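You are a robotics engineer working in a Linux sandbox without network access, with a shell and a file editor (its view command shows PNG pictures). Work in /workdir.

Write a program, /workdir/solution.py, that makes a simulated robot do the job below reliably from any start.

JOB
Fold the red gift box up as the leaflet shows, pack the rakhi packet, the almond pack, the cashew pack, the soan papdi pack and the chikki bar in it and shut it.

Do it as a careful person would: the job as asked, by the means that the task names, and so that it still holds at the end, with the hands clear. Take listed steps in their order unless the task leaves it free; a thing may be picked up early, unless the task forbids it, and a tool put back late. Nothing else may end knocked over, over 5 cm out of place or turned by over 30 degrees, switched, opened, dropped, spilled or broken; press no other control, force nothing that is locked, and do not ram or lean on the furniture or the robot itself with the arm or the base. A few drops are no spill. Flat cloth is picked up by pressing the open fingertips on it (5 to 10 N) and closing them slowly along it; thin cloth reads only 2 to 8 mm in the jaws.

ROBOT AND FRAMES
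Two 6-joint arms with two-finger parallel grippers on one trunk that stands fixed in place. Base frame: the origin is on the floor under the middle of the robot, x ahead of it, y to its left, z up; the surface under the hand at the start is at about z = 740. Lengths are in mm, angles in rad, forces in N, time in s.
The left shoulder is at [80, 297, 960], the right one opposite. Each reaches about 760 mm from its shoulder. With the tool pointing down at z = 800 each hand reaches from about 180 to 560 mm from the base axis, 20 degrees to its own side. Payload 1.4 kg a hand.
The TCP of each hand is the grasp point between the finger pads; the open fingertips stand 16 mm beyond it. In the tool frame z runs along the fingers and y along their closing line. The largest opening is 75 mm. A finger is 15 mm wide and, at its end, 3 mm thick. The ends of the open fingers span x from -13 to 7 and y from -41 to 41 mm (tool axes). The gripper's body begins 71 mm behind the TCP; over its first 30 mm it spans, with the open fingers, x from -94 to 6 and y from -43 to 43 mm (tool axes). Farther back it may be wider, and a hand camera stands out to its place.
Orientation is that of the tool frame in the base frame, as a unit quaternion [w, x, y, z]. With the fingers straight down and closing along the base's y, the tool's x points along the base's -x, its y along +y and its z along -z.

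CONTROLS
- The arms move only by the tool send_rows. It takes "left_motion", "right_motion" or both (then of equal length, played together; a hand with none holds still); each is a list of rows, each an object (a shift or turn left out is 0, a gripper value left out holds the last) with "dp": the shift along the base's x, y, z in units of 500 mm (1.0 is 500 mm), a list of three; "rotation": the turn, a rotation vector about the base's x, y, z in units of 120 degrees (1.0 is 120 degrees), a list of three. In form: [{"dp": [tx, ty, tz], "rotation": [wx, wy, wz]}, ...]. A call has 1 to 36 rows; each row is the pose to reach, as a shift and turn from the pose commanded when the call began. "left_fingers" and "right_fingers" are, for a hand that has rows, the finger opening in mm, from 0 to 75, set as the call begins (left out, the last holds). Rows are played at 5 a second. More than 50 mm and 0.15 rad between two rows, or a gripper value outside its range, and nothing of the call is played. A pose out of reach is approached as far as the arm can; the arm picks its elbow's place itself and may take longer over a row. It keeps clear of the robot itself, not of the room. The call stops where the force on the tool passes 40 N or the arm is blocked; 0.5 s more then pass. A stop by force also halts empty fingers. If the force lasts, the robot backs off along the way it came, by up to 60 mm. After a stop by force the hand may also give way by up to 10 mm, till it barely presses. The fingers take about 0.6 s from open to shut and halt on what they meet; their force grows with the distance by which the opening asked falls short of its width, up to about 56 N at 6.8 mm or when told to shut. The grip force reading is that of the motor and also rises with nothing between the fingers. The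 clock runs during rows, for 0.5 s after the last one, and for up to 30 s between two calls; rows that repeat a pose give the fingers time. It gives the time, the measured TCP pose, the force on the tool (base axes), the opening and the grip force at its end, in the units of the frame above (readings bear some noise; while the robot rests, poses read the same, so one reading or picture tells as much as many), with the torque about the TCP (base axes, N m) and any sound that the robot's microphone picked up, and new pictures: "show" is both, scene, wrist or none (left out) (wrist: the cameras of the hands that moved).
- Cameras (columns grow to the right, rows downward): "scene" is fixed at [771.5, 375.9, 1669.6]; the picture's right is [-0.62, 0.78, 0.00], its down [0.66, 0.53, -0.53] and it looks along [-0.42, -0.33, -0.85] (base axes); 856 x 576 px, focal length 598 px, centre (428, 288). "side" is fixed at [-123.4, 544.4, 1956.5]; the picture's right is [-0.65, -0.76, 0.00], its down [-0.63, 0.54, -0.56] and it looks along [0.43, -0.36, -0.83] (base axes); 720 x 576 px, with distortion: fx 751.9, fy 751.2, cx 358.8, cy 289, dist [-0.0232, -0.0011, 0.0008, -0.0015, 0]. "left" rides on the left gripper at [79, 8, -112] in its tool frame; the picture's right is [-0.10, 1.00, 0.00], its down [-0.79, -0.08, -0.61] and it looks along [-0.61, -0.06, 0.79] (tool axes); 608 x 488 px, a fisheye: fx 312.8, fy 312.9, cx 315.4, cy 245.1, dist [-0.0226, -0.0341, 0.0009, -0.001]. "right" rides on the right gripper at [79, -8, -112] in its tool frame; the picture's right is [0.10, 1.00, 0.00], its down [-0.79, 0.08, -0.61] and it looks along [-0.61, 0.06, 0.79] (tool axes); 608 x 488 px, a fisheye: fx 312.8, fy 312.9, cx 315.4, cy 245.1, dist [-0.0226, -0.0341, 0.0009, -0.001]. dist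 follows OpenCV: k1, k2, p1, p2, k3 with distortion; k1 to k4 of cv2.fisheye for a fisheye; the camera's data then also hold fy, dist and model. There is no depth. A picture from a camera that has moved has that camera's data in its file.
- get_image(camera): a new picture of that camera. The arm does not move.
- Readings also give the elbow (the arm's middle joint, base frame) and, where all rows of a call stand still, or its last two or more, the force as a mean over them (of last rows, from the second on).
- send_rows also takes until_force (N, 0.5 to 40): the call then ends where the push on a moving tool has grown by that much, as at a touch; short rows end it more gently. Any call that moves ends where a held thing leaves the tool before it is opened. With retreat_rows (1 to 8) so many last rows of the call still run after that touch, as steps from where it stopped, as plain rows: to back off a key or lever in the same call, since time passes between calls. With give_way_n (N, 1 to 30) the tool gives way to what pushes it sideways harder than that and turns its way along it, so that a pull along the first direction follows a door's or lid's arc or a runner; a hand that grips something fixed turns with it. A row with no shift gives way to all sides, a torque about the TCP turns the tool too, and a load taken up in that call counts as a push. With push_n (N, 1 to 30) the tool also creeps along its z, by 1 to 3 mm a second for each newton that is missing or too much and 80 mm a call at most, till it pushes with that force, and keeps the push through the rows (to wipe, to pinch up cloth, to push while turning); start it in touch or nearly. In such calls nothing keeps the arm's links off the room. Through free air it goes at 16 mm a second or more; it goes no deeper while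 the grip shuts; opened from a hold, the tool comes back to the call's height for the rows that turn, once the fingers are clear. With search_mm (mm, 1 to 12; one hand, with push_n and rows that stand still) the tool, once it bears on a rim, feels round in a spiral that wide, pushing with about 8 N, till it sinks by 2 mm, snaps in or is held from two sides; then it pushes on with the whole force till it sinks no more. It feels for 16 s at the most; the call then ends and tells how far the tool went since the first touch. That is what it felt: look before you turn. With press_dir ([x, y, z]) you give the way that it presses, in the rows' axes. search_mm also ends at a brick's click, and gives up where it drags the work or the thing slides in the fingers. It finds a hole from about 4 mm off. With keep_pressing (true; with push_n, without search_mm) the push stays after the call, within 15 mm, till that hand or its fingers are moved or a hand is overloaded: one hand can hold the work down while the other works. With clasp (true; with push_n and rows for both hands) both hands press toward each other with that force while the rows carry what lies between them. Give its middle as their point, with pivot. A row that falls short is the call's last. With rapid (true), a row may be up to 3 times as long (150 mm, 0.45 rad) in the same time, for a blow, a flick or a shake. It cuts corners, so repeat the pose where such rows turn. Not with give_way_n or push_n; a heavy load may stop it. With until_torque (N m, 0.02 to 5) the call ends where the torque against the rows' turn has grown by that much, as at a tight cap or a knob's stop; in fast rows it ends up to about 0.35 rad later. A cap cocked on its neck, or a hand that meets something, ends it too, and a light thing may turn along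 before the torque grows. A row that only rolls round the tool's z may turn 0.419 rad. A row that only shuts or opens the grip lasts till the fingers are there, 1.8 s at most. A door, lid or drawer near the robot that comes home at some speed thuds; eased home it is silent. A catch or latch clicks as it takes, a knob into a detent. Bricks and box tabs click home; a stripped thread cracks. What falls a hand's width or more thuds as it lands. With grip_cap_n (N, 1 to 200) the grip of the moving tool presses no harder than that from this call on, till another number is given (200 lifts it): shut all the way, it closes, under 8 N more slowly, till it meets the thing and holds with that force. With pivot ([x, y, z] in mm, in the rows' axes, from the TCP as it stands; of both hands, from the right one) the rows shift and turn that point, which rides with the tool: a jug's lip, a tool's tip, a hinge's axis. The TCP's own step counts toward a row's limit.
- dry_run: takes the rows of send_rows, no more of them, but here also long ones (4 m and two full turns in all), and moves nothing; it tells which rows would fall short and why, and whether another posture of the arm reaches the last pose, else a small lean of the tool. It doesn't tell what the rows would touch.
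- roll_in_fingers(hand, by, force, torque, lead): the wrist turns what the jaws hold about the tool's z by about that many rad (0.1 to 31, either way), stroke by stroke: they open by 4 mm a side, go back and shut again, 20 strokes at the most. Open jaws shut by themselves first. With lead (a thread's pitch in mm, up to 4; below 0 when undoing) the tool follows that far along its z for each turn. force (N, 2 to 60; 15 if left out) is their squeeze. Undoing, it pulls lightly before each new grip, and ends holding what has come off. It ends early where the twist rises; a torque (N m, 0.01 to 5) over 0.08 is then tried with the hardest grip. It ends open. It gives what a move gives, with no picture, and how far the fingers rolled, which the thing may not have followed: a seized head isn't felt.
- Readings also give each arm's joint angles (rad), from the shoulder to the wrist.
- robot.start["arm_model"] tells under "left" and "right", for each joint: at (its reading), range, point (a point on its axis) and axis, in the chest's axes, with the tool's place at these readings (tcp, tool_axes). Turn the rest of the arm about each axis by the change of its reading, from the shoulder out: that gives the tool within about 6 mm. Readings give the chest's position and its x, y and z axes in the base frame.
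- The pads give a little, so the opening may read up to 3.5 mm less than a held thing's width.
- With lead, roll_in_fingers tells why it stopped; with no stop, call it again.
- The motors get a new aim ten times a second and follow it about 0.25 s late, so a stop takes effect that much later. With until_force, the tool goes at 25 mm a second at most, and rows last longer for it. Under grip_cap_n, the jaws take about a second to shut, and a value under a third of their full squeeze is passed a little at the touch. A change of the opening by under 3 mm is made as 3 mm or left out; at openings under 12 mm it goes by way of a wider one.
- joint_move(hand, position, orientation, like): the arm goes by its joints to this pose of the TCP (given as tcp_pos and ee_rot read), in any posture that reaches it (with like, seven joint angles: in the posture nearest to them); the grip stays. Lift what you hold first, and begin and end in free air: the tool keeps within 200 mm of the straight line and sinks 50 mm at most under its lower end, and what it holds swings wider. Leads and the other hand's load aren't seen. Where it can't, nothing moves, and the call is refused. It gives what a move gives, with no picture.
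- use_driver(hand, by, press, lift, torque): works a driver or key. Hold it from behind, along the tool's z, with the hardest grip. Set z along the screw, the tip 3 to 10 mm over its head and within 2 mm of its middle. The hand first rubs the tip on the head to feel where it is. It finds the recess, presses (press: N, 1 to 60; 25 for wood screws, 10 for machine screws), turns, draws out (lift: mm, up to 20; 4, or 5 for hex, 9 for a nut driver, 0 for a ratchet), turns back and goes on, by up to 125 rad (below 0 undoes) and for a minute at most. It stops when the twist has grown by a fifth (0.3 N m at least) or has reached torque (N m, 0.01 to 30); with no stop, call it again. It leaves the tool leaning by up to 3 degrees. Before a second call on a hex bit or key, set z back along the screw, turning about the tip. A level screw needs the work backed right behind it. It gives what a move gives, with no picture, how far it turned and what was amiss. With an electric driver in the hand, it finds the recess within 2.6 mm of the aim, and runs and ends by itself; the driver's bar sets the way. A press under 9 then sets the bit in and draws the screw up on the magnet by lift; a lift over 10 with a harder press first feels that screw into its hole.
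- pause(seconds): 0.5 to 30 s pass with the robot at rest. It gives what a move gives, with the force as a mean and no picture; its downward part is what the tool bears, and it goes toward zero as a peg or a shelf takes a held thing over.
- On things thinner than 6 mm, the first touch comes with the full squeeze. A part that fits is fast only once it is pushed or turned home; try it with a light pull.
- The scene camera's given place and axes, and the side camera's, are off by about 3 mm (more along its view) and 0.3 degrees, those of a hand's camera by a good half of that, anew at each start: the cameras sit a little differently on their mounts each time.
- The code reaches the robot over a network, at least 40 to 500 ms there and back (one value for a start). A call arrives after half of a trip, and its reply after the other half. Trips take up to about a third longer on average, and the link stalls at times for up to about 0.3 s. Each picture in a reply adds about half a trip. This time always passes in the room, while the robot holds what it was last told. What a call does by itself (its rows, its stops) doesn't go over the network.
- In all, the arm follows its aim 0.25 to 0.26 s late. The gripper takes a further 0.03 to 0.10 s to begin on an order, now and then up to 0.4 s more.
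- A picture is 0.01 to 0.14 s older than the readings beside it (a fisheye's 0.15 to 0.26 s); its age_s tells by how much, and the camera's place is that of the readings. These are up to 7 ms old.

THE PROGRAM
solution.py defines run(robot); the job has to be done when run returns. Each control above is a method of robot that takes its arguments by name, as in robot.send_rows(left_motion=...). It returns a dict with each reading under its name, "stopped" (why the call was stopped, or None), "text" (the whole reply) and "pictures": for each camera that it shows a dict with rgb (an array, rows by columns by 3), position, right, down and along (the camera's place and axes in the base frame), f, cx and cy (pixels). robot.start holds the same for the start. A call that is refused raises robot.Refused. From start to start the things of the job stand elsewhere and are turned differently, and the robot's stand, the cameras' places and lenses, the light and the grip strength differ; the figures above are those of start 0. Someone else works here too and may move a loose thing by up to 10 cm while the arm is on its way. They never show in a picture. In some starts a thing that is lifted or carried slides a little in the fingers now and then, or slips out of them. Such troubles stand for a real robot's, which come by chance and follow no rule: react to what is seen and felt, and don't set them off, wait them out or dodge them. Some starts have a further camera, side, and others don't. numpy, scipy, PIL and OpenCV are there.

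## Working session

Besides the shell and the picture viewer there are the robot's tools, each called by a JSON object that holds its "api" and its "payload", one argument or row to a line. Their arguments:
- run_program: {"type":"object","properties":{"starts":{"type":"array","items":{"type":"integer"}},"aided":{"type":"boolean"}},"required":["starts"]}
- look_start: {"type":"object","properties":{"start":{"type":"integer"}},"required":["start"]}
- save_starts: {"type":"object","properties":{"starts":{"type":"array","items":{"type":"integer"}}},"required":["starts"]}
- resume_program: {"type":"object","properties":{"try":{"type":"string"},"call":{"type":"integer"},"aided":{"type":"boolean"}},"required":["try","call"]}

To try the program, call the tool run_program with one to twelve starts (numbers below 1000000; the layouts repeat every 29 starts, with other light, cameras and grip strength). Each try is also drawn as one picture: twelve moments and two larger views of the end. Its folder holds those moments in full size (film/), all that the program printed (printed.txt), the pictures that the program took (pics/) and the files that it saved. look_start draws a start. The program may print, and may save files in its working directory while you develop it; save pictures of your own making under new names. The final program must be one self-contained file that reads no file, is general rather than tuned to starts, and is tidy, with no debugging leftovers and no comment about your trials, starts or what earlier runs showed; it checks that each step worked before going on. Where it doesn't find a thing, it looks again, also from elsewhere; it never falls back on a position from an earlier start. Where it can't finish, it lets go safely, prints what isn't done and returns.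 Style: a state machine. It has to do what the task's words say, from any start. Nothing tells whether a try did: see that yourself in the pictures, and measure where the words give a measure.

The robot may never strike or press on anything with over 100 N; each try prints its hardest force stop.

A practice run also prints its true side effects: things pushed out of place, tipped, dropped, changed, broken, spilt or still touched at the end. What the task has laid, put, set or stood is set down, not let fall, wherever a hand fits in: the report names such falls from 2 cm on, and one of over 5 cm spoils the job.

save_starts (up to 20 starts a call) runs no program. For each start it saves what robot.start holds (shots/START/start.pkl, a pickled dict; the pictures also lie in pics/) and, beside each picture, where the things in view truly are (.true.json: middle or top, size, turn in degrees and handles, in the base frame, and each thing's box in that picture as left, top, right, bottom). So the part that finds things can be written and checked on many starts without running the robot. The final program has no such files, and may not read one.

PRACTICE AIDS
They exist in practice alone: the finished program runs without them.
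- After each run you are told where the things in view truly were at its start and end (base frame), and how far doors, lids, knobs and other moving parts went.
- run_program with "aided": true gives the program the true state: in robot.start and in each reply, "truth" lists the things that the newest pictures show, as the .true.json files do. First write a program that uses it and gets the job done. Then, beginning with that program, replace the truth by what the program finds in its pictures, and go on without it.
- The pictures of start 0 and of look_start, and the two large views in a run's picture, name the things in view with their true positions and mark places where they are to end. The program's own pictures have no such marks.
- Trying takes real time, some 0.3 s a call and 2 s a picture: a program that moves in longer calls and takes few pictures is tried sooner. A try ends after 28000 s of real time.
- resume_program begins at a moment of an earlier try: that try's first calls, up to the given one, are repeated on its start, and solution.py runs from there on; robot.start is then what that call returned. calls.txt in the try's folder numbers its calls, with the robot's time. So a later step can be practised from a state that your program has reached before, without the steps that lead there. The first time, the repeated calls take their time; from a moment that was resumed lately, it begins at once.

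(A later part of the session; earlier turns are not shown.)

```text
truly, at the start (base frame, mm): red gift box middle [408.0, 64.0, 741.0], turned 173.0 degrees; rakhi packet middle [564.0, 270.0, 748.0], turned -96.0 degrees; red gift box inside top [408.0, 62.0, 743.0], turned 173.0 degrees; almond pack middle [342.0, 358.0, 750.0], turned 127.0 degrees; cashew pack middle [659.0, 236.0, 750.0], turned -14.0 degrees; soan papdi pack middle [456.0, 421.0, 750.0], turned 147.0 degrees; chikki bar middle [420.0, -424.0, 748.0], turned -81.0 degrees; red gift box right back ear middle [268.0, -33.0, 741.0], turned to 0.0 degrees (shut 90.0, open 0.0); red gift box right lid wing middle [265.0, -146.0, 741.0], turned to 0.0 degrees (shut 90.0, open 0.0); red gift box right side middle [281.0, 79.0, 741.0], turned to 0.0 degrees (shut 90.0, open 0.0); red gift box back wall middle [395.0, -48.0, 741.0], turned to -0.0 degrees (shut 90.0, open 0.0); red gift box lid middle [383.0, -156.0, 741.0], turned to 0.0 degrees (shut 90.0, open 0.0); red gift box right front ear middle [293.0, 191.0, 741.0], turned to -0.0 degrees (shut 90.0, open 0.0); red gift box inner wall middle [428.0, 236.0, 741.0], turned to -0.0 degrees (shut 90.0, open 0.0); red gift box wall top middle [424.0, 206.0, 741.0], turned to -0.0 degrees (shut 90.0, open 0.0); red gift box lid flap middle [371.0, -258.0, 741.0], turned to 0.0 degrees (shut 90.0, open 0.0)
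truly, at the end (base frame, mm): red gift box middle [383.0, 52.0, 741.0], turned -178.0 degrees; red gift box wall top middle [380.0, 136.0, 795.0], turned to 80.4 degrees (shut 90.0, open 0.0); red gift box front wall middle [380.0, 139.0, 768.0], turned to 89.5 degrees (shut 90.0, open 0.0); red gift box inner wall middle [380.0, 132.0, 770.0], turned to 98.7 degrees (shut 90.0, open 0.0); red gift box lid flap middle [380.0, 127.0, 772.0], turned to 87.3 degrees (shut 90.0, open 0.0); red gift box lid middle [383.0, 45.0, 794.0], turned to 92.4 degrees (shut 90.0, open 0.0); red gift box right lid wing middle [287.0, 44.0, 774.0], turned to 91.8 degrees (shut 90.0, open 0.0); red gift box right side middle [282.0, 48.0, 768.0], turned to 89.6 degrees (shut 90.0, open 0.0); red gift box right back ear middle [314.0, -34.0, 768.0], turned to 89.5 degrees (shut 90.0, open 0.0); red gift box back wall middle [387.0, -36.0, 768.0], turned to 87.6 degrees (shut 90.0, open 0.0); red gift box left lid wing middle [479.0, 52.0, 774.0], turned to 94.5 degrees (shut 90.0, open 0.0); red gift box left side middle [485.0, 56.0, 768.0], turned to 89.6 degrees (shut 90.0, open 0.0)
truly, parts that move: red gift box right back ear turns from 90 (shut) to 0 (open) degrees: 0 at the start, -76.9 to 169.6 on the way, 89.5 at the end; red gift box right lid wing turns from 90 (shut) to 0 (open) degrees: 0 at the start, 0 to 172 on the way, 91.8 at the end; red gift box right side turns from 90 (shut) to 0 (open) degrees: 0 at the start, 0 to 161.7 on the way, 89.6 at the end; red gift box back wall turns from 90 (shut) to 0 (open) degrees: -0 at the start, -5.3 to 90.5 on the way, 87.6 at the end; red gift box lid turns from 90 (shut) to 0 (open) degrees: 0 at the start, -1.3 to 93.3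 on the way, 92.4 at the end; red gift box right front ear turns from 90 (shut) to 0 (open) degrees: -0 at the start, -78.9 to 171.4 on the way, 89.6 at the end; red gift box inner wall turns from 90 (shut) to 0 (open) degrees: -0 at the start, -0.2 to 110 on the way, 98.7 at the end; red gift box wall top turns from 90 (shut) to 0 (open) degrees: -0 at the start, -0 to 97.2 on the way, 80.4 at the end
Trouble: the rakhi packet is not where it was
The box is folded, packed and shut.

start 68: the program ran to its end; ended at 1105 s after 485 calls; force stops 0; side effects: none; picture: runs/069_start68/film.png
truly, at the start (base frame, mm): red gift box middle [482.0, 2.0, 741.0], turned 169.0 degrees; rakhi packet middle [415.0, 275.0, 748.0], turned -87.0 degrees; red gift box inside top [481.0, 0.0, 743.0], turned 169.0 degrees; almond pack middle [443.0, 381.0, 750.0], turned -19.0 degrees; cashew pack middle [498.0, 270.0, 750.0], turned 142.0 degrees; soan papdi pack middle [628.0, 300.0, 750.0], turned -95.0 degrees; chikki bar middle [649.0, -441.0, 748.0], turned -111.0 degrees; red gift box right back ear middle [335.0, -84.0, 741.0], turned to 0.0 degrees (shut 90.0, open 0.0); red gift box right side middle [356.0, 27.0, 741.0], turned to 0.0 degrees (shut 90.0, open 0.0); red gift box right lid wing middle [323.0, -196.0, 741.0], turned to 0.0 degrees (shut 90.0, open 0.0); red gift box back wall middle [460.0, -109.0, 741.0], turned to -0.0 degrees (shut 90.0, open 0.0); red gift box right front ear middle [378.0, 137.0, 741.0], turned to -0.0 degrees (shut 90.0, open 0.0); red gift box lid middle [440.0, -215.0, 741.0], turned to -0.0 degrees (shut 90.0, open 0.0); red gift box front wall middle [503.0, 113.0, 741.0], turned to -0.0 degrees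 (shut 90.0, open 0.0); red gift box wall top middle [509.0, 143.0, 741.0], turned to -0.0 degrees (shut 90.0, open 0.0); red gift box lid flap middle [420.0, -317.0, 741.0], turned to 0.0 degrees (shut 90.0, open 0.0)
truly, at the end (base frame, mm): red gift box wall top middle [400.0, 130.0, 794.0], turned to 93.8 degrees (shut 90.0, open 0.0); red gift box front wall middle [400.0, 133.0, 768.0], turned to 89.5 degrees (shut 90.0, open 0.0); red gift box inner wall middle [400.0, 126.0, 768.0], turned to 85.4 degrees (shut 90.0, open 0.0); red gift box lid flap middle [401.0, 121.0, 771.0], turned to 86.9 degrees (shut 90.0, open 0.0); red gift box right side middle [301.0, 43.0, 768.0], turned to 89.7 degrees (shut 90.0, open 0.0); red gift box right lid wing middle [308.0, 39.0, 773.0], turned to 94.4 degrees (shut 90.0, open 0.0); red gift box right back ear middle [333.0, -40.0, 768.0], turned to 89.5 degrees (shut 90.0, open 0.0); red gift box lid middle [403.0, 39.0, 794.0], turned to 92.8 degrees (shut 90.0, open 0.0); red gift box back wall middle [406.0, -41.0, 768.0], turned to 87.7 degrees (shut 90.0, open 0.0); red gift box left lid wing middle [498.0, 45.0, 773.0], turned to 96.3 degrees (shut 90.0, open 0.0); red gift box left side middle [505.0, 49.0, 768.0], turned to 89.7 degrees (shut 90.0, open 0.0)
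truly, parts that move: red gift box right back ear turns from 90 (shut) to 0 (open) degrees: 0 at the start, -76 to 172 on the way, 89.5 at the end; red gift box right side turns from 90 (shut) to 0 (open) degrees: 0 at the start, 0 to 161.4 on the way, 89.7 at the end; red gift box right lid wing turns from 90 (shut) to 0 (open) degrees: 0 at the start, 0 to 172 on the way, 94.4 at the end; red gift box back wall turns from 90 (shut) to 0 (open) degrees: -0 at the start, -3.3 to 90.5 on the way, 87.7 at the end; red gift box right front ear turns from 90 (shut) to 0 (open) degrees: -0 at the start, -78.8 to 172 on the way, 89.6 at the end; red gift box lid turns from 90 (shut) to 0 (open) degrees: -0 at the start, -1.2 to 93.7 on the way, 92.8 at the end; red gift box front wall turns from 90 (shut) to 0 (open) degrees: -0 at the start, -0.3 to 90.5 on the way, 89.5 at the end; red gift box wall top turns from 90 (shut) to 0 (open) degrees: -0 at the start, -0 to 97.7 on the way, 93.8 at the end
The box is folded, packed and shut.

start 71: the program ran to its end; ended at 868 s after 458 calls; force stops 0; side effects: none; picture: runs/069_start71/film.png
truly, at the start (base frame, mm): red gift box middle [525.0, 55.0, 741.0], turned 149.0 degrees; rakhi packet middle [400.0, 338.0, 748.0], turned -105.0 degrees; red gift box inside top [525.0, 53.0, 743.0], turned 149.0 degrees; almond pack middle [651.0, 414.0, 750.0], turned 43.0 degrees; cashew pack middle [538.0, 356.0, 750.0], turned -1.0 degrees; soan papdi pack middle [699.0, 310.0, 750.0], turned 164.0 degrees; chikki bar middle [586.0, -294.0, 748.0], turned 106.0 degrees; red gift box lid flap middle [356.0, -222.0, 741.0], turned to 0.0 degrees (shut 90.0, open 0.0); red gift box right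 front ear middle [475.0, 218.0, 741.0], turned to -0.0 degrees (shut 90.0, open 0.0); red gift box right side middle [416.0, 122.0, 741.0], turned to 0.0 degrees (shut 90.0, open 0.0); red gift box lid middle [410.0, -134.0, 741.0], turned to -0.0 degrees (shut 90.0, open 0.0); red gift box left lid wing middle [509.0, -198.0, 741.0], turned to 0.0 degrees (shut 90.0, open 0.0); red gift box right lid wing middle [308.0, -75.0, 741.0], turned to 0.0 degrees (shut 90.0, open 0.0); red gift box right back ear middle [357.0, 26.0, 741.0], turned to 0.0 degrees (shut 90.0, open 0.0); red gift box front wall middle [585.0, 151.0, 741.0], turned to -0.0 degrees (shut 90.0, open 0.0); red gift box wall top middle [600.0, 177.0, 741.0], turned to -0.0 degrees (shut 90.0, open 0.0)
truly, at the end (base frame, mm): red gift box wall top middle [400.0, 132.0, 795.0], turned to 90.4 degrees (shut 90.0, open 0.0); red gift box front wall middle [400.0, 135.0, 768.0], turned to 89.5 degrees (shut 90.0, open 0.0); red gift box inner wall middle [400.0, 128.0, 768.0], turned to 88.8 degrees (shut 90.0, open 0.0); red gift box lid flap middle [400.0, 124.0, 771.0], turned to 87.0 degrees (shut 90.0, open 0.0); red gift box right side middle [300.0, 46.0, 768.0], turned to 89.6 degrees (shut 90.0, open 0.0); red gift box right lid wing middle [306.0, 42.0, 773.0], turned to 92.3 degrees (shut 90.0, open 0.0); red gift box lid middle [402.0, 41.0, 794.0], turned to 92.8 degrees (shut 90.0, open 0.0); red gift box right back ear middle [332.0, -37.0, 768.0], turned to 89.5 degrees (shut 90.0, open 0.0); red gift box back wall middle [404.0, -39.0, 768.0], turned to 87.7 degrees (shut 90.0, open 0.0); red gift box left lid wing middle [498.0, 47.0, 773.0], turned to 94.5 degrees (shut 90.0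, open 0.0); red gift box left side middle [504.0, 51.0, 768.0], turned to 89.6 degrees (shut 90.0, open 0.0)
truly, parts that move: red gift box lid flap turns from 90 (shut) to 0 (open) degrees: 0 at the start, 0 to 154.1 on the way, 87 at the end; red gift box right front ear turns from 90 (shut) to 0 (open) degrees: -0 at the start, -78.9 to 172 on the way, 89.6 at the end; red gift box right side turns from 90 (shut) to 0 (open) degrees: 0 at the start, 0 to 161.4 on the way, 89.6 at the end; red gift box lid turns from 90 (shut) to 0 (open) degrees: -0 at the start, -1.3 to 93.6 on the way, 92.8 at the end; red gift box left lid wing turns from 90 (shut) to 0 (open) degrees: 0 at the start, 0 to 172 on the way, 94.5 at the end; red gift box right lid wing turns from 90 (shut) to 0 (open) degrees: 0 at the start, 0 to 172 on the way, 92.3 at the end; red gift box right back ear turns from 90 (shut) to 0 (open) degrees: 0 at the start, -76.7 to 172 on the way, 89.5 at the end; red gift box front wall turns from 90 (shut) to 0 (open) degrees: -0 at the start, -0.3 to 90.6 on the way, 89.5 at the end
The box is folded, packed and shut.

start 72: the program ran to its end; ended at 847 s after 472 calls; force stops 0; side effects: none; picture: runs/069_start72/film.png
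truly, at the start (base frame, mm): red gift box middle [339.0, -27.0, 741.0], turned -179.0 degrees; rakhi packet middle [287.0, 364.0, 748.0], turned -17.0 degrees; red gift box inside top [339.0, -29.0, 743.0], turned -179.0 degrees; almond pack middle [334.0, 242.0, 750.0], turned -86.0 degrees; cashew pack middle [478.0, 216.0, 750.0], turned 12.0 degrees; soan papdi pack middle [581.0, 120.0, 750.0], turned 133.0 degrees; chikki bar middle [481.0, -363.0, 748.0], turned -125.0 degrees; red gift box inner wall middle [337.0, 145.0, 741.0], turned to -0.0 degrees (shut 90.0, open 0.0); red gift box wall top middle [338.0, 116.0, 741.0], turned to -0.0 degrees (shut 90.0, open 0.0); red gift box back wall middle [340.0, -140.0, 741.0], turned to -0.0 degrees (shut 90.0, open 0.0); red gift box front wall middle [338.0, 86.0, 741.0], turned to -0.0 degrees (shut 90.0, open 0.0); red gift box right side middle [211.0, -28.0, 741.0], turned to 0.0 degrees (shut 90.0, open 0.0); red gift box right back ear middle [212.0, -141.0, 741.0], turned to 0.0 degrees (shut 90.0, open 0.0); red gift box left side middle [467.0, -26.0, 741.0], turned to 0.0 degrees (shut 90.0, open 0.0); red gift box left front ear middle [466.0, 87.0, 741.0], turned to -0.0 degrees (shut 90.0, open 0.0); red gift box left back ear middle [468.0, -138.0, 741.0], turned to 0.0 degrees (shut 90.0, open 0.0)
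truly, at the end (base frame, mm): red gift box wall top middle [382.0, 133.0, 795.0], turned to 81.2 degrees (shut 90.0, open 0.0); red gift box front wall middle [382.0, 136.0, 768.0], turned to 89.5 degrees (shut 90.0, open 0.0); red gift box inner wall middle [382.0, 129.0, 769.0], turned to 97.9 degrees (shut 90.0, open 0.0); red gift box lid flap middle [382.0, 124.0, 769.0], turned to 86.5 degrees (shut 90.0, open 0.0); red gift box right side middle [283.0, 46.0, 768.0], turned to 89.6 degrees (shut 90.0, open 0.0); red gift box lid middle [384.0, 42.0, 793.0], turned to 93.3 degrees (shut 90.0, open 0.0); red gift box right lid wing middle [288.0, 42.0, 772.0], turned to 90.6 degrees (shut 90.0, open 0.0); red gift box right back ear middle [315.0, -37.0, 768.0], turned to 89.5 degrees (shut 90.0, open 0.0); red gift box back wall middle [387.0, -39.0, 768.0], turned to 87.7 degrees (shut 90.0, open 0.0); red gift box left lid wing middle [480.0, 48.0, 772.0], turned to 93.9 degrees (shut 90.0, open 0.0); red gift box left side middle [486.0, 52.0, 768.0], turned to 89.6 degrees (shut 90.0, open 0.0); gift box leaflet middle [706.0, -195.0, 873.0], turned -87.0 degrees
truly, parts that move: red gift box inner wall turns from 90 (shut) to 0 (open) degrees: -0 at the start, -0.3 to 110.8 on the way, 97.9 at the end; red gift box wall top turns from 90 (shut) to 0 (open) degrees: -0 at the start, -0 to 98.2 on the way, 81.2 at the end; red gift box back wall turns from 90 (shut) to 0 (open) degrees: -0 at the start, -2.3 to 90.5 on the way, 87.7 at the end; red gift box front wall turns from 90 (shut) to 0 (open) degrees: -0 at the start, -0.3 to 90.5 on the way, 89.5 at the end; red gift box right side turns from 90 (shut) to 0 (open) degrees: 0 at the start, 0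 to 161.5 on the way, 89.6 at the end; red gift box right back ear turns from 90 (shut) to 0 (open) degrees: 0 at the start, -76.4 to 168.9 on the way, 89.5 at the end; red gift box left side turns from 90 (shut) to 0 (open) degrees: 0 at the start, 0 to 160.8 on the way, 89.6 at the end; red gift box left front ear turns from 90 (shut) to 0 (open) degrees: -0 at the start, -76.5 to 167.8 on the way, 89.6 at the end
The box is folded, packed and shut.

start 73: the program ran to its end; ended at 992 s after 451 calls; force stops 0; side effects: none; picture: runs/069_start73/film.png
truly, at the start (base frame, mm): red gift box middle [422.0, 10.0, 741.0], turned 143.0 degrees; rakhi packet middle [430.0, 448.0, 748.0], turned -167.0 degrees; red gift box inside top [421.0, 9.0, 743.0], turned 143.0 degrees; almond pack middle [316.0, 271.0, 750.0], turned -165.0 degrees; cashew pack middle [550.0, 387.0, 750.0], turned 90.0 degrees; soan papdi pack middle [558.0, 272.0, 750.0], turned 162.0 degrees; chikki bar middle [394.0, -396.0, 748.0], turned -143.0 degrees; red gift box lid flap middle [228.0, -250.0, 741.0], turned to 0.0 degrees (shut 90.0, open 0.0); red gift box left lid wing middle [382.0, -240.0, 741.0], turned to 0.0 degrees (shut 90.0, open 0.0); red gift box right front ear middle [387.0, 177.0, 741.0], turned to -0.0 degrees (shut 90.0, open 0.0); red gift box lid middle [290.0, -167.0, 741.0], turned to -0.0 degrees (shut 90.0, open 0.0); red gift box right side middle [319.0, 87.0, 741.0], turned to 0.0 degrees (shut 90.0, open 0.0); red gift box left back ear middle [457.0, -157.0, 741.0], turned to 0.0 degrees (shut 90.0, open 0.0); red gift box wall top middle [508.0, 125.0, 741.0], turned to -0.0 degrees (shut 90.0, open 0.0); red gift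 box inner wall middle [525.0, 148.0, 741.0], turned to -0.0 degrees (shut 90.0, open 0.0); red gift box front wall middle [490.0, 101.0, 741.0], turned to -0.0 degrees (shut 90.0, open 0.0)
truly, at the end (base frame, mm): red gift box wall top middle [387.0, 128.0, 795.0], turned to 81.7 degrees (shut 90.0, open 0.0); red gift box front wall middle [387.0, 131.0, 768.0], turned to 89.5 degrees (shut 90.0, open 0.0); red gift box inner wall middle [387.0, 124.0, 769.0], turned to 97.4 degrees (shut 90.0, open 0.0); red gift box lid flap middle [387.0, 120.0, 770.0], turned to 86.7 degrees (shut 90.0, open 0.0); red gift box right side middle [287.0, 42.0, 768.0], turned to 89.6 degrees (shut 90.0, open 0.0); red gift box right lid wing middle [293.0, 38.0, 773.0], turned to 94.4 degrees (shut 90.0, open 0.0); red gift box lid middle [389.0, 37.0, 793.0], turned to 93.1 degrees (shut 90.0, open 0.0); red gift box right back ear middle [319.0, -41.0, 768.0], turned to 89.5 degrees (shut 90.0, open 0.0); red gift box back wall middle [391.0, -43.0, 768.0], turned to 87.7 degrees (shut 90.0, open 0.0); red gift box left lid wing middle [484.0, 43.0, 773.0], turned to 96.1 degrees (shut 90.0, open 0.0); red gift box left side middle [490.0, 47.0, 768.0], turned to 89.6 degrees (shut 90.0, open 0.0)
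truly, parts that move: red gift box lid flap turns from 90 (shut) to 0 (open) degrees: 0 at the start, 0 to 151.7 on the way, 86.7 at the end; red gift box left lid wing turns from 90 (shut) to 0 (open) degrees: 0 at the start, 0 to 172 on the way, 96.1 at the end; red gift box right front ear turns from 90 (shut) to 0 (open) degrees: -0 at the start, -78.8 to 172 on the way, 89.6 at the end; red gift box lid turns from 90 (shut) to 0 (open) degrees: -0 at the start, -1.2 to 93.6 on the way, 93.1 at the end; red gift box right side turns from 90 (shut) to 0 (open) degrees: 0 at the start, 0 to 161.5 on the way, 89.6 at the end; red gift box left back ear turns from 90 (shut) to 0 (open) degrees: 0 at the start, -70.3 to 169 on the way, 87.8 at the end; red gift box wall top turns from 90 (shut) to 0 (open) degrees: -0 at the start, -0 to 97.4 on the way, 81.7 at the end; red gift box inner wall turns from 90 (shut) to 0 (open) degrees: -0 at the start, -0.3 to 110.7 on the way, 97.4 at the end
The box is folded, packed and shut.

start 75: the program ran to its end; ended at 1048 s after 456 calls; force stops 1, the hardest at 40 N; side effects: none; picture: runs/069_start75/film.png
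truly, at the start (base frame, mm): red gift box middle [428.0, 186.0, 742.0], turned -160.0 degrees; rakhi packet middle [499.0, 490.0, 748.0], turned 34.0 degrees; red gift box inside top [428.0, 185.0, 743.0], turned -160.0 degrees; almond pack middle [330.0, 349.0, 753.0], turned 174.0 degrees; cashew pack middle [604.0, 381.0, 750.0], turned 168.0 degrees; soan papdi pack middle [320.0, 506.0, 750.0], turned -42.0 degrees; chikki bar middle [504.0, -246.0, 748.0], turned 13.0 degrees; red gift box right back ear middle [345.0, 37.0, 741.0], turned to 0.0 degrees (shut 90.0, open 0.0); red gift box right side middle [307.0, 143.0, 741.0], turned to 0.0 degrees (shut 90.0, open 0.0); red gift box right lid wing middle [393.0, -65.0, 741.0], turned to 0.0 degrees (shut 90.0, open 0.0); red gift box inner wall middle [369.0, 349.0, 741.0], turned to 0.0 degrees (shut 90.0, open 0.0); red gift box wall top middle [379.0, 321.0, 741.0], turned to -0.0 degrees (shut 90.0, open 0.0); red gift box back wall middle [466.0, 80.0, 741.0], turned to 0.0 degrees (shut 90.0, open 0.0); red gift box front wall middle [389.0, 293.0, 741.0], turned to -0.0 degrees (shut 90.0, open 0.0); red gift box lid middle [503.0, -22.0, 741.0], turned to 0.0 degrees (shut 90.0, open 0.0); red gift box right front ear middle [269.0, 249.0, 742.0], turned to -0.0 degrees (shut 90.0, open 0.0)
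truly, at the end (base frame, mm): red gift box wall top middle [386.0, 139.0, 795.0], turned to 81.8 degrees (shut 90.0, open 0.0); red gift box front wall middle [386.0, 143.0, 768.0], turned to 89.5 degrees (shut 90.0, open 0.0); red gift box inner wall middle [386.0, 136.0, 769.0], turned to 97.3 degrees (shut 90.0, open 0.0); red gift box lid flap middle [386.0, 131.0, 768.0], turned to 86.0 degrees (shut 90.0, open 0.0); red gift box lid middle [389.0, 49.0, 792.0], turned to 93.8 degrees (shut 90.0, open 0.0); red gift box right side middle [287.0, 53.0, 768.0], turned to 89.8 degrees (shut 90.0, open 0.0); red gift box right lid wing middle [293.0, 49.0, 772.0], turned to 93.4 degrees (shut 90.0, open 0.0); red gift box back wall middle [391.0, -32.0, 768.0], turned to 87.7 degrees (shut 90.0, open 0.0); red gift box left lid wing middle [484.0, 55.0, 772.0], turned to 96.0 degrees (shut 90.0, open 0.0); red gift box left side middle [490.0, 59.0, 768.0], turned to 89.9 degrees (shut 90.0, open 0.0)
truly, parts that move: red gift box right back ear turns from 90 (shut) to 0 (open) degrees: 0 at the start, -76.8 to 171.9 on the way, 89.5 at the end; red gift box right side turns from 90 (shut) to 0 (open) degrees: 0 at the start, 0 to 161.5 on the way, 89.8 at the end; red gift box right lid wing turns from 90 (shut) to 0 (open) degrees: 0 at the start, 0 to 172 on the way, 93.4 at the end; red gift box inner wall turns from 90 (shut) to 0 (open) degrees: 0 at the start, 0 to 110.3 on the way, 97.3 at the end; red gift box wall top turns from 90 (shut) to 0 (open) degrees: -0 at the start, -0 to 97.2 on the way, 81.8 at the end; red gift box back wall turns from 90 (shut) to 0 (open) degrees: 0 at the start, -2.8 to 90.5 on the way, 87.7 at the end; red gift box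 front wall turns from 90 (shut) to 0 (open) degrees: -0 at the start, -0.3 to 90.5 on the way, 89.5 at the end; red gift box lid turns from 90 (shut) to 0 (open) degrees: 0 at the start, -1.3 to 94.5 on the way, 93.8 at the end
Trouble: stopped in row 4 (left hand): the force on the tool passed its limit at 40 N (the readings are from after the stop); the commanded pose is now the measured one
The box is folded, packed and shut.
```

```bash
cd /workdir/src; for s in 83 59 75 61; do echo == $s; grep -B4 "STOP.*40 N" ../runs/069_start$s/out.txt | cut -c1-200; done; for s in 74 64; do echo == $s; grep -B7 "TROUBLE" ../runs/069_start$s/out.txt | grep -v HEARD| cut -c1-170; done; grep -h "TRAIL\|CRASH" ../runs/069*/out.txt | cut -c1-100
```

```text
== 83
149 see right 131/145  [-0.2 -3.5] 0.4 
150   press right 24 [-1.4 -0.5 25.9]
151 see left 154/186  [ 0.1 -2.7] 0.5 
151    settle left [0.5 0.1 0.3] [-0.  -0.3  0.5 -0.5  0.2 -0.1]
152 STOP stopped in row 4 (left hand): the force on the tool passed its limit at 40 N (the readings are from after the stop); the commanded pose is now the measured one []
== 59
128 see right 130/141  [-1.3 -5. ] 0.4 
129   press right 24 [-1.   0.8 24.3]
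130 see left 152/183  [-0.9 -4.7] -0.6 
130    settle left [-0.4 -0.6  1.4] [-0.1 -0.4  0.5 -0.3  0.1 -0.1]
131 STOP stopped in row 4 (left hand): the force on the tool passed its limit at 40 N (the readings are from after the stop); the commanded pose is now the measured one []
== 75
95 see right 169/175  [-1.5 -3.5] 0.5 
96   press right 24 [-1.1 -1.  26. ]
97 see left 165/176  [-1.5 -3.3] 0.4 
97    settle left [ 0.7 -0.  -1.2] [-0.   0.5 -0.3  0.1  0.2 -0. ]
98 STOP stopped in row 4 (left hand): the force on the tool passed its limit at 40 N (the readings are from after the stop); the commanded pose is now the measured one []
== 61
44   seat [53.6 20.  -5.8] aim [53.1 19.3 -3.7] w 59.7 g 3.8 F [-2. -1. 26.] tr 50 0.09  [412.0, 24.0, 742.0] -177.0 
46   nip [54.5 22.3 -6.4] aim [53.2 20.  -5.8] w 59.0 g 13.8 F [-0. -1. 28.] tr 59 0.14  [411.0, 24.0, 742.0] -177.0 
47   lean 14 [-6.6 21.  -2.9] aim [-4.7 20.2 -3.3] w 58.6 g 10.9 F [ 1.  0. 26.] tr 53 0.08 top=7 inner=6 [411.0, 24.0, 742.0] -177.0 
48   lean 29 [-7.2 20.9 -2.7] aim [-4.7 20.2 -3.3] w 56.9 g 11.4 F [ 1.  1. 28.] tr 59 0.06 top=14 inner=14 [411.0, 24.0, 742.0] -177.0 
49 STOP stopped in row 6 (left hand): the force on the tool passed its limit at 40 N (the readings are from after the stop); the commanded pose is now the measured one []
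== 74
342   seen [-1.5  0.3 33.1] aim [-0.4 -0.2 32.6] w 74.2 g 0.0 F [ 1. -1. -1.] tr 2 0.01  [389.0, 47.0, 741.0] -177.0 err [-3.9 -1.4  1. ] 1 tilt 0
343    settle left [-2.1 -1.1  0.2] [-0.2 -0.1  0.3  0.1 -0.  -0.1]
344    settle left [1.7 0.4 0.7] [-0.  -0.1 -0.2  0.1  0.1 -0. ]
346   grip [ 0.3  0.2 -7.7] aim [ 0.1  0.  -6.5] w 49.8 g 14.3 F [ 1. -0.  2.] tr 1 0.01  [389.0, 47.0, 741.0] -177.0 err [-3.9 -0.4  1. ] -0 tilt 0
348 STOP stopped in row 5 (left hand): the held thing left the tool; the commanded pose is now the measured one []
348   trail [[2.75, 0.02]]
348 TROUBLE stopped in row 5 (left hand): the held thing left the tool; the commanded pose is now the measured one 
--
380   seen [ 2.2 -0.4 33.5] aim [ 1.5  0.9 32.1] w 73.6 g 0.1 F [-0.  0.  1.] tr 7 0.02  [389.0, 47.0, 741.0] -177.0 err [-1.5  0.   0.2] 0 tilt 0
381    settle left [-2.9  0.2  0.6] [ 0.1 -0.5  0.9 -0.1 -0.1  0.1]
382    settle left [2.7 0.5 0.6] [ 0.1  0.  -0.3 -0.2 -0.1  0.1]
385   grip [ 2.1 -0.1 -8.4] aim [ 2.5 -0.  -6.5] w 49.8 g 15.4 F [1. 1. 1.] tr 6 0.01  [389.0, 47.0, 741.0] -177.0 err [-1.5 -1.   0.2] 0 tilt 0
386 STOP stopped in row 2 (left hand): the held thing left the tool; the commanded pose is now the measured one []
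386   trail [[4.68, 0.01]]
386 TROUBLE stopped in row 2 (left hand): the held thing left the tool; the commanded pose is now the measured one 
== 64
8 t=13 SET DOWN THE RAKHI PACKET  left score 1.36 at [ -93. -255.   20.] z [0.0, 0.0, -1.0] x [-1.0, 0.0, 0.0] 
9 see left 72/73  [-1.   3.1] 0.4 
9   confirm rakhi packet [16.  10.7  2. ] 0.23
10 see scene 242/247  [-1.  3.] 0.4 
11 see side 248/251  [-1.  3.] 0.4 
11   confirm rakhi packet [16.  10.7  2. ] 0.23
11 find_pack rakhi packet [572.  376.3 750.5] 0.62 0.31
11 TROUBLE the rakhi packet is not where it was 
166 TRAIL left [ 1.2 -3.5  8.2] 0.325251301811499
179 TRAIL left [ 3.1 -2.9  7.9] 0.4625321768602948
216 TRAIL left [ 0.6 -1.8  9.4] 0.3111171323475622
398 TRAIL left [ 1.6  0.3 11.3] 0.30233729298447315
370 TRAIL left [ 3.7 -1.5  9.7] 0.5093373224217521
375 TRAIL left [-4.7  3.6 -6.9] 0.8289856613010493
292 TRAIL left [-0.5  0.4  9.1] 0.3181602544411902
237 TRAIL left [ 3.3 -0.4  8.5] 0.5898903439245652
355 TRAIL left [ 1.1 -1.2 11.6] 0.3012381153115274
394 TRAIL left [ 3.1 -0.4 10.4] 0.2743799716446216
162 TRAIL left [5.6 0.3 8.7] 0.20336976070230606
16 TRAIL left [-2.7 -0.3 -9. ] 0.547117801083856
408 TRAIL left [ 2.6 -5.8 12.2] 0.2649408713352494
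41 TRAIL left [2.4 3.8 8.5] 0.3557161116889398
```

```bash
cd /workdir/src; cp -r /workdir/src /tmp/src_bak6; python3 fin.py; wc /workdir/solution.py; sed -n 1,260p /workdir/solution.py
```

```text
once: []
undefined: set()
2426 lines; longest 120 ; >120: 0
  2425  14493 119144 /workdir/solution.py
"""Folds the gift box up from its flat blank, packs the five gifts in it and shuts it."""
import heapq
import re
from collections import Counter
from contextlib import suppress
from enum import Enum, auto
from itertools import product

import cv2
import numpy as np
from scipy.spatial.distance import cdist
from scipy.spatial.transform import Rotation

# ---------------------------------------------------------------- geometry

X, Y, Z = np.eye(3)
rad, deg = np.radians, np.degrees
TABLE = 740.0
CROSS = np.array([np.cross(np.eye(3), axis).ravel() for axis in np.eye(3)])


def norm(v):
    return np.linalg.norm(v, axis=-1)


def unit(v):
    return v / (norm(v)[..., None] + 1e-12)


def wrap(a):
    return (a + np.pi) % (2 * np.pi) - np.pi


def skew(v):
    return (v @ CROSS).reshape(*np.shape(v), 3)


def spin(v):
    """Rotation matrices of rotation vectors."""
    a = norm(v)[..., None, None] + 1e-12
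    k = skew(v) / a
    return np.eye(3) + np.sin(a) * k + (1 - np.cos(a)) * k @ k


def about(axis, a):
    return spin(np.asarray(a, float)[..., None] * axis)


def rotvec(R):
    return Rotation.from_matrix(R).as_rotvec()


def flip(R):
    return np.swapaxes(R, -1, -2)


def apply(R, v):
    return (R @ np.asarray(v, float)[..., None])[..., 0]


def frame(p, R=np.eye(3), point=np.zeros(3)):
    """The poses (4 x 4) with axes R that bring their own point to p."""
    p = np.asarray(p, float) - apply(R, point)
    T = np.zeros((*p.shape[:-1], 4, 4))
    T[..., :3, :3], T[..., :3, 3], T[..., 3, 3] = R, p, 1
    return T


def place(T, point):
    return apply(T[..., :3, :3], point) + T[..., :3, 3]


def local(T, p):
    return apply(flip(T[..., :3, :3]), p - T[..., :3, 3])


def shifted(T, by):
    return frame(T[..., :3, 3] + by, T[..., :3, :3])


def blend(A, B, t, point):
    """Poses between A and B along which the given tool point goes straight."""
    a, b = place(A, point), place(B, point)
    turn = rotvec(B[:3, :3] @ A[:3, :3].T)
    return frame(a + t[:, None] * (b - a), spin(t[:, None] * turn) @ A[:3, :3], point)


def apart(A, B):
    return norm(A[:3, 3] - B[:3, 3]), norm(rotvec(B[:3, :3] @ A[:3, :3].T))


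def level_poses(places):
    """The poses for rows of x, y, z and heading."""
    return frame(places[..., :3], about(Z, places[..., 3]))


def heading_of(T):
    return np.arctan2(T[1, 0], T[0, 0])


def box_gap(centres, radii, boxes):
    """The least gap between each set of balls and the boxes (pose, half size)."""
    gap = np.full(centres.shape[:-2], np.inf)
    for T, half in boxes:
        outside = np.maximum(abs((centres - T[:3, 3]) @ T[:3, :3]) - half, 0)
        gap = np.minimum(gap, (norm(outside) - radii).min(-1))
    return gap


# ---------------------------------------------------------------- the arms' build

HANDS = ("left", "right")
SIDE = {"left": 1, "right": -1}
DOWN = np.diag([-1.0, 1, -1])
FLANGE = np.array([[0.0, 0, 1], [0, 1, 0], [-1, 0, 0]])
WRIST = np.array([44.0, 0, 166.3])
TIP = np.array([1.0, 0, 16])
UPPER, FORE = 264.0, np.array([245.0, 0, 60])
LOW = np.array([-2.5, -1.536, -1.536, -1.536, -1.536, -2.059])
HIGH = np.array([2.5, 2.059, 1.483, 1.536, 1.536, 2.059])
STIFFNESS = np.array([80, 80, 80, 10.5, 10.5, 10.5]) * 900  # N mm a rad
FRICTION_LAG = np.array([3, 10.5, 5, 4.3, 5, 4.6]) / 1000  # rad


def shoulder(hand):
    return np.array([60.0, 300 * SIDE[hand], 960])


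def chain(hand, q):
    """The tool's pose, and a point on and the direction of each joint's axis."""
    R = about(Z, q[..., 0])
    start = shoulder(hand) + 20 * R[..., 0]
    axes = [R[..., 2]] + [R[..., 1]] * 3
    R = R @ about(Y, q[..., 1])
    elbow = start + UPPER * R[..., 2]
    R = R @ about(Y, q[..., 2])
    knuckle = elbow + R @ FORE
    R = R @ about(Y, q[..., 3])
    wrist = knuckle + 74 * R[..., 0]
    axes.append(R[..., 2])
    R = R @ about(Z, q[..., 4])
    axes.append(R[..., 0])
    R = R @ about(X, q[..., 5]) @ FLANGE
    points = [shoulder(hand) + 0 * start, start, elbow, knuckle, wrist, wrist]
    return frame(wrist + R @ WRIST, R), np.stack(points, -2), np.stack(axes, -2)


def solve_joints(hand, T):
    """Joint angles for tool poses, and how far (about rad) they stay from every limit."""
    w = place(T, -WRIST) - shoulder(hand)
    heading = np.arctan2(w[..., 1], w[..., 0])
    M = about(Z, -heading) @ T[..., :3, :3] @ FLANGE.T
    pitch = np.arctan2(-M[..., 2, 0], M[..., 0, 0])
    r = norm(w[..., :2]) - 20 - 74 * np.cos(pitch)
    z = w[..., 2] + 74 * np.sin(pitch)
    fore, span = norm(FORE), np.hypot(r, z)
    bend = np.arccos(np.clip((span**2 - UPPER**2 - fore**2) / (2 * UPPER * fore), -1, 1))
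    lift = np.arctan2(r, z) - np.arctan2(fore * np.sin(bend), UPPER + fore * np.cos(bend))
    elbow = bend - np.arctan2(FORE[0], FORE[2])
    q = np.stack([heading, lift, elbow, pitch - lift - elbow, np.arcsin(np.clip(M[..., 1, 0], -1, 1)),
                  np.arctan2(-M[..., 1, 2], M[..., 1, 1])], -1)
    return q, np.minimum(np.minimum(q - LOW, HIGH - q).min(-1), (UPPER + fore - 8 - span) / 100)


def read_pose(hand, reply):
    R = Rotation.from_quat(np.roll(reply[hand + "_ee_rot"], -1)).as_matrix()
    return frame(reply[hand + "_tcp_pos"], R)


# Balls (x, z, radius in the tool frame) that fill a finger, the fingertip first.
FINGER = np.array([(0.5, 12, 4), (1, 0, 5), (-13, 2, 4), (0, -14, 6), (-14, -12, 6), (-27, -12, 5), (-1, -31, 8),
                   (-21, -29, 8), (-42, -28, 7), (-4, -52, 11), (-31, -50, 11), (-59, -42, 9), (-80, -56, 12)], float)
PALM = [(x, y, -91, 21) for x in (-74, -44, -14) for y in (-23, 0, 23)]
PALM += [(-44, 0, -128, 40), (-44, 0, -166, 40), (15, 0, -128, 14), (45, 0, -128, 14)]
TIP_BALLS = 6


def balls(hand, q, opening, burden=()):
    """Centres and radii of balls that fill the arm and its burden; the first TIP_BALLS are the ends of the fingers."""
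    T, points, axes = chain(hand, q)
    own = [(x, s * (opening / 2 + 0.7 * r), z, r) for x, z, r in FINGER for s in (1, -1)]
    own = np.array(own + PALM + [(79, 8 * SIDE[hand], -114, 23)] + list(burden))
    centres = [place(T[..., None, :, :], own[:, :3]), points[..., 4:5, :] + axes[..., 4:5, :] * [[30], [56]]]
    radii = [own[:, 3], [36, 34]]
    for joint, count, radius in ((4, 2, 40), (3, 5, 46), (2, 4, 50)):
        a, b = points[..., joint, None, :], points[..., joint - 1, None, :]
        centres.append(a + (b - a) * np.linspace(0, 1, count + 1)[1:, None])
        radii.append([radius] * count)
    return np.concatenate(centres, -2), np.concatenate(radii)


# ---------------------------------------------------------------- cameras


class View:
    """One picture with its lens, and its camera's pose (x right, y down, z ahead)."""

    def __init__(self, name, picture):
        self.name, self.rgb = name, picture["rgb"]
        self.fisheye = picture.get("model") == "fisheye"
        self.focal = np.array([picture["f"], picture.get("fy", picture["f"])])
        self.centre = np.array([picture["cx"], picture["cy"]])
        self.dist = np.array(picture.get("dist", np.zeros(5)), float)
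        axes = np.array([picture["right"], picture["down"], picture["along"]], float).T
        self.told = self.pose = frame(picture["position"], Rotation.from_matrix(axes).as_matrix())
        self.found = self.expected = 0  # points on the carton's edges
        self.smooth = cv2.GaussianBlur(self.rgb.astype("f4"), (0, 0), 0.7)

    @property
    def eye(self):
        return self.pose[:3, 3]

    def distort(self, x, y):
        k1, k2, p1, p2, k3 = self.dist
        r2 = x * x + y * y
        s = 1 + r2 * (k1 + r2 * (k2 + r2 * k3))
        return np.stack([x * s + 2 * p1 * x * y + p2 * (r2 + 2 * x * x),
                         y * s + 2 * p2 * x * y + p1 * (r2 + 2 * y * y)], -1)

    def fisheye_gain(self, angle):
        return 1 + sum(k * angle ** (2 * i + 2) for i, k in enumerate(self.dist))

    def project(self, points):
        q = (points - self.eye) @ self.pose[:3, :3]
        if self.fisheye:
            angle = np.minimum(np.arctan2(norm(q[..., :2]), q[..., 2]), 1.3)
            xy = unit(q[..., :2]) * (angle * self.fisheye_gain(angle))[..., None]
        else:
            depth = np.maximum(q[..., 2], 0.7 * norm(q[..., :2]) + 1e-6)
            xy = self.distort(q[..., 0] / depth, q[..., 1] / depth)
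        return xy * self.focal + self.centre

    def rays(self, pixels):
        xy = (pixels - self.centre) / self.focal
        if self.fisheye:
            angle = norm(xy)
            for _ in range(5):
                angle = np.minimum(norm(xy) / self.fisheye_gain(angle), 1.3)
            q = np.concatenate([unit(xy) * np.sin(angle)[..., None], np.cos(angle)[..., None]], -1)
        else:
            flat = xy
            for _ in range(4):
                flat = flat + xy - self.distort(flat[..., 0], flat[..., 1])
            q = unit(np.concatenate([flat, np.ones_like(flat[..., :1])], -1))
        return q @ self.pose[:3, :3].T

    def shows(self, pixels, border=5):
        inside = ((pixels > border) & (pixels < np.array(self.rgb.shape[1::-1]) - border)).all(-1)
        return inside & (norm((pixels - self.centre) / self.focal) < 0.955) if self.fisheye else inside

    def sample(self, pixels):
        uv = (pixels - 0.5).astype("f4")
        return cv2.remap(self.smooth, uv[..., 0], uv[..., 1], cv2.INTER_LINEAR, borderMode=cv2.BORDER_REPLICATE)

    def colours(self, points):
        """The picture's colours at points of the room."""
        return self.sample(self.project(points.reshape(len(points), -1, 3))).reshape(points.shape)

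    def behind(self, points, centres, radii, boxes):
        """Which of the points lie behind one of the balls or boxes."""
```

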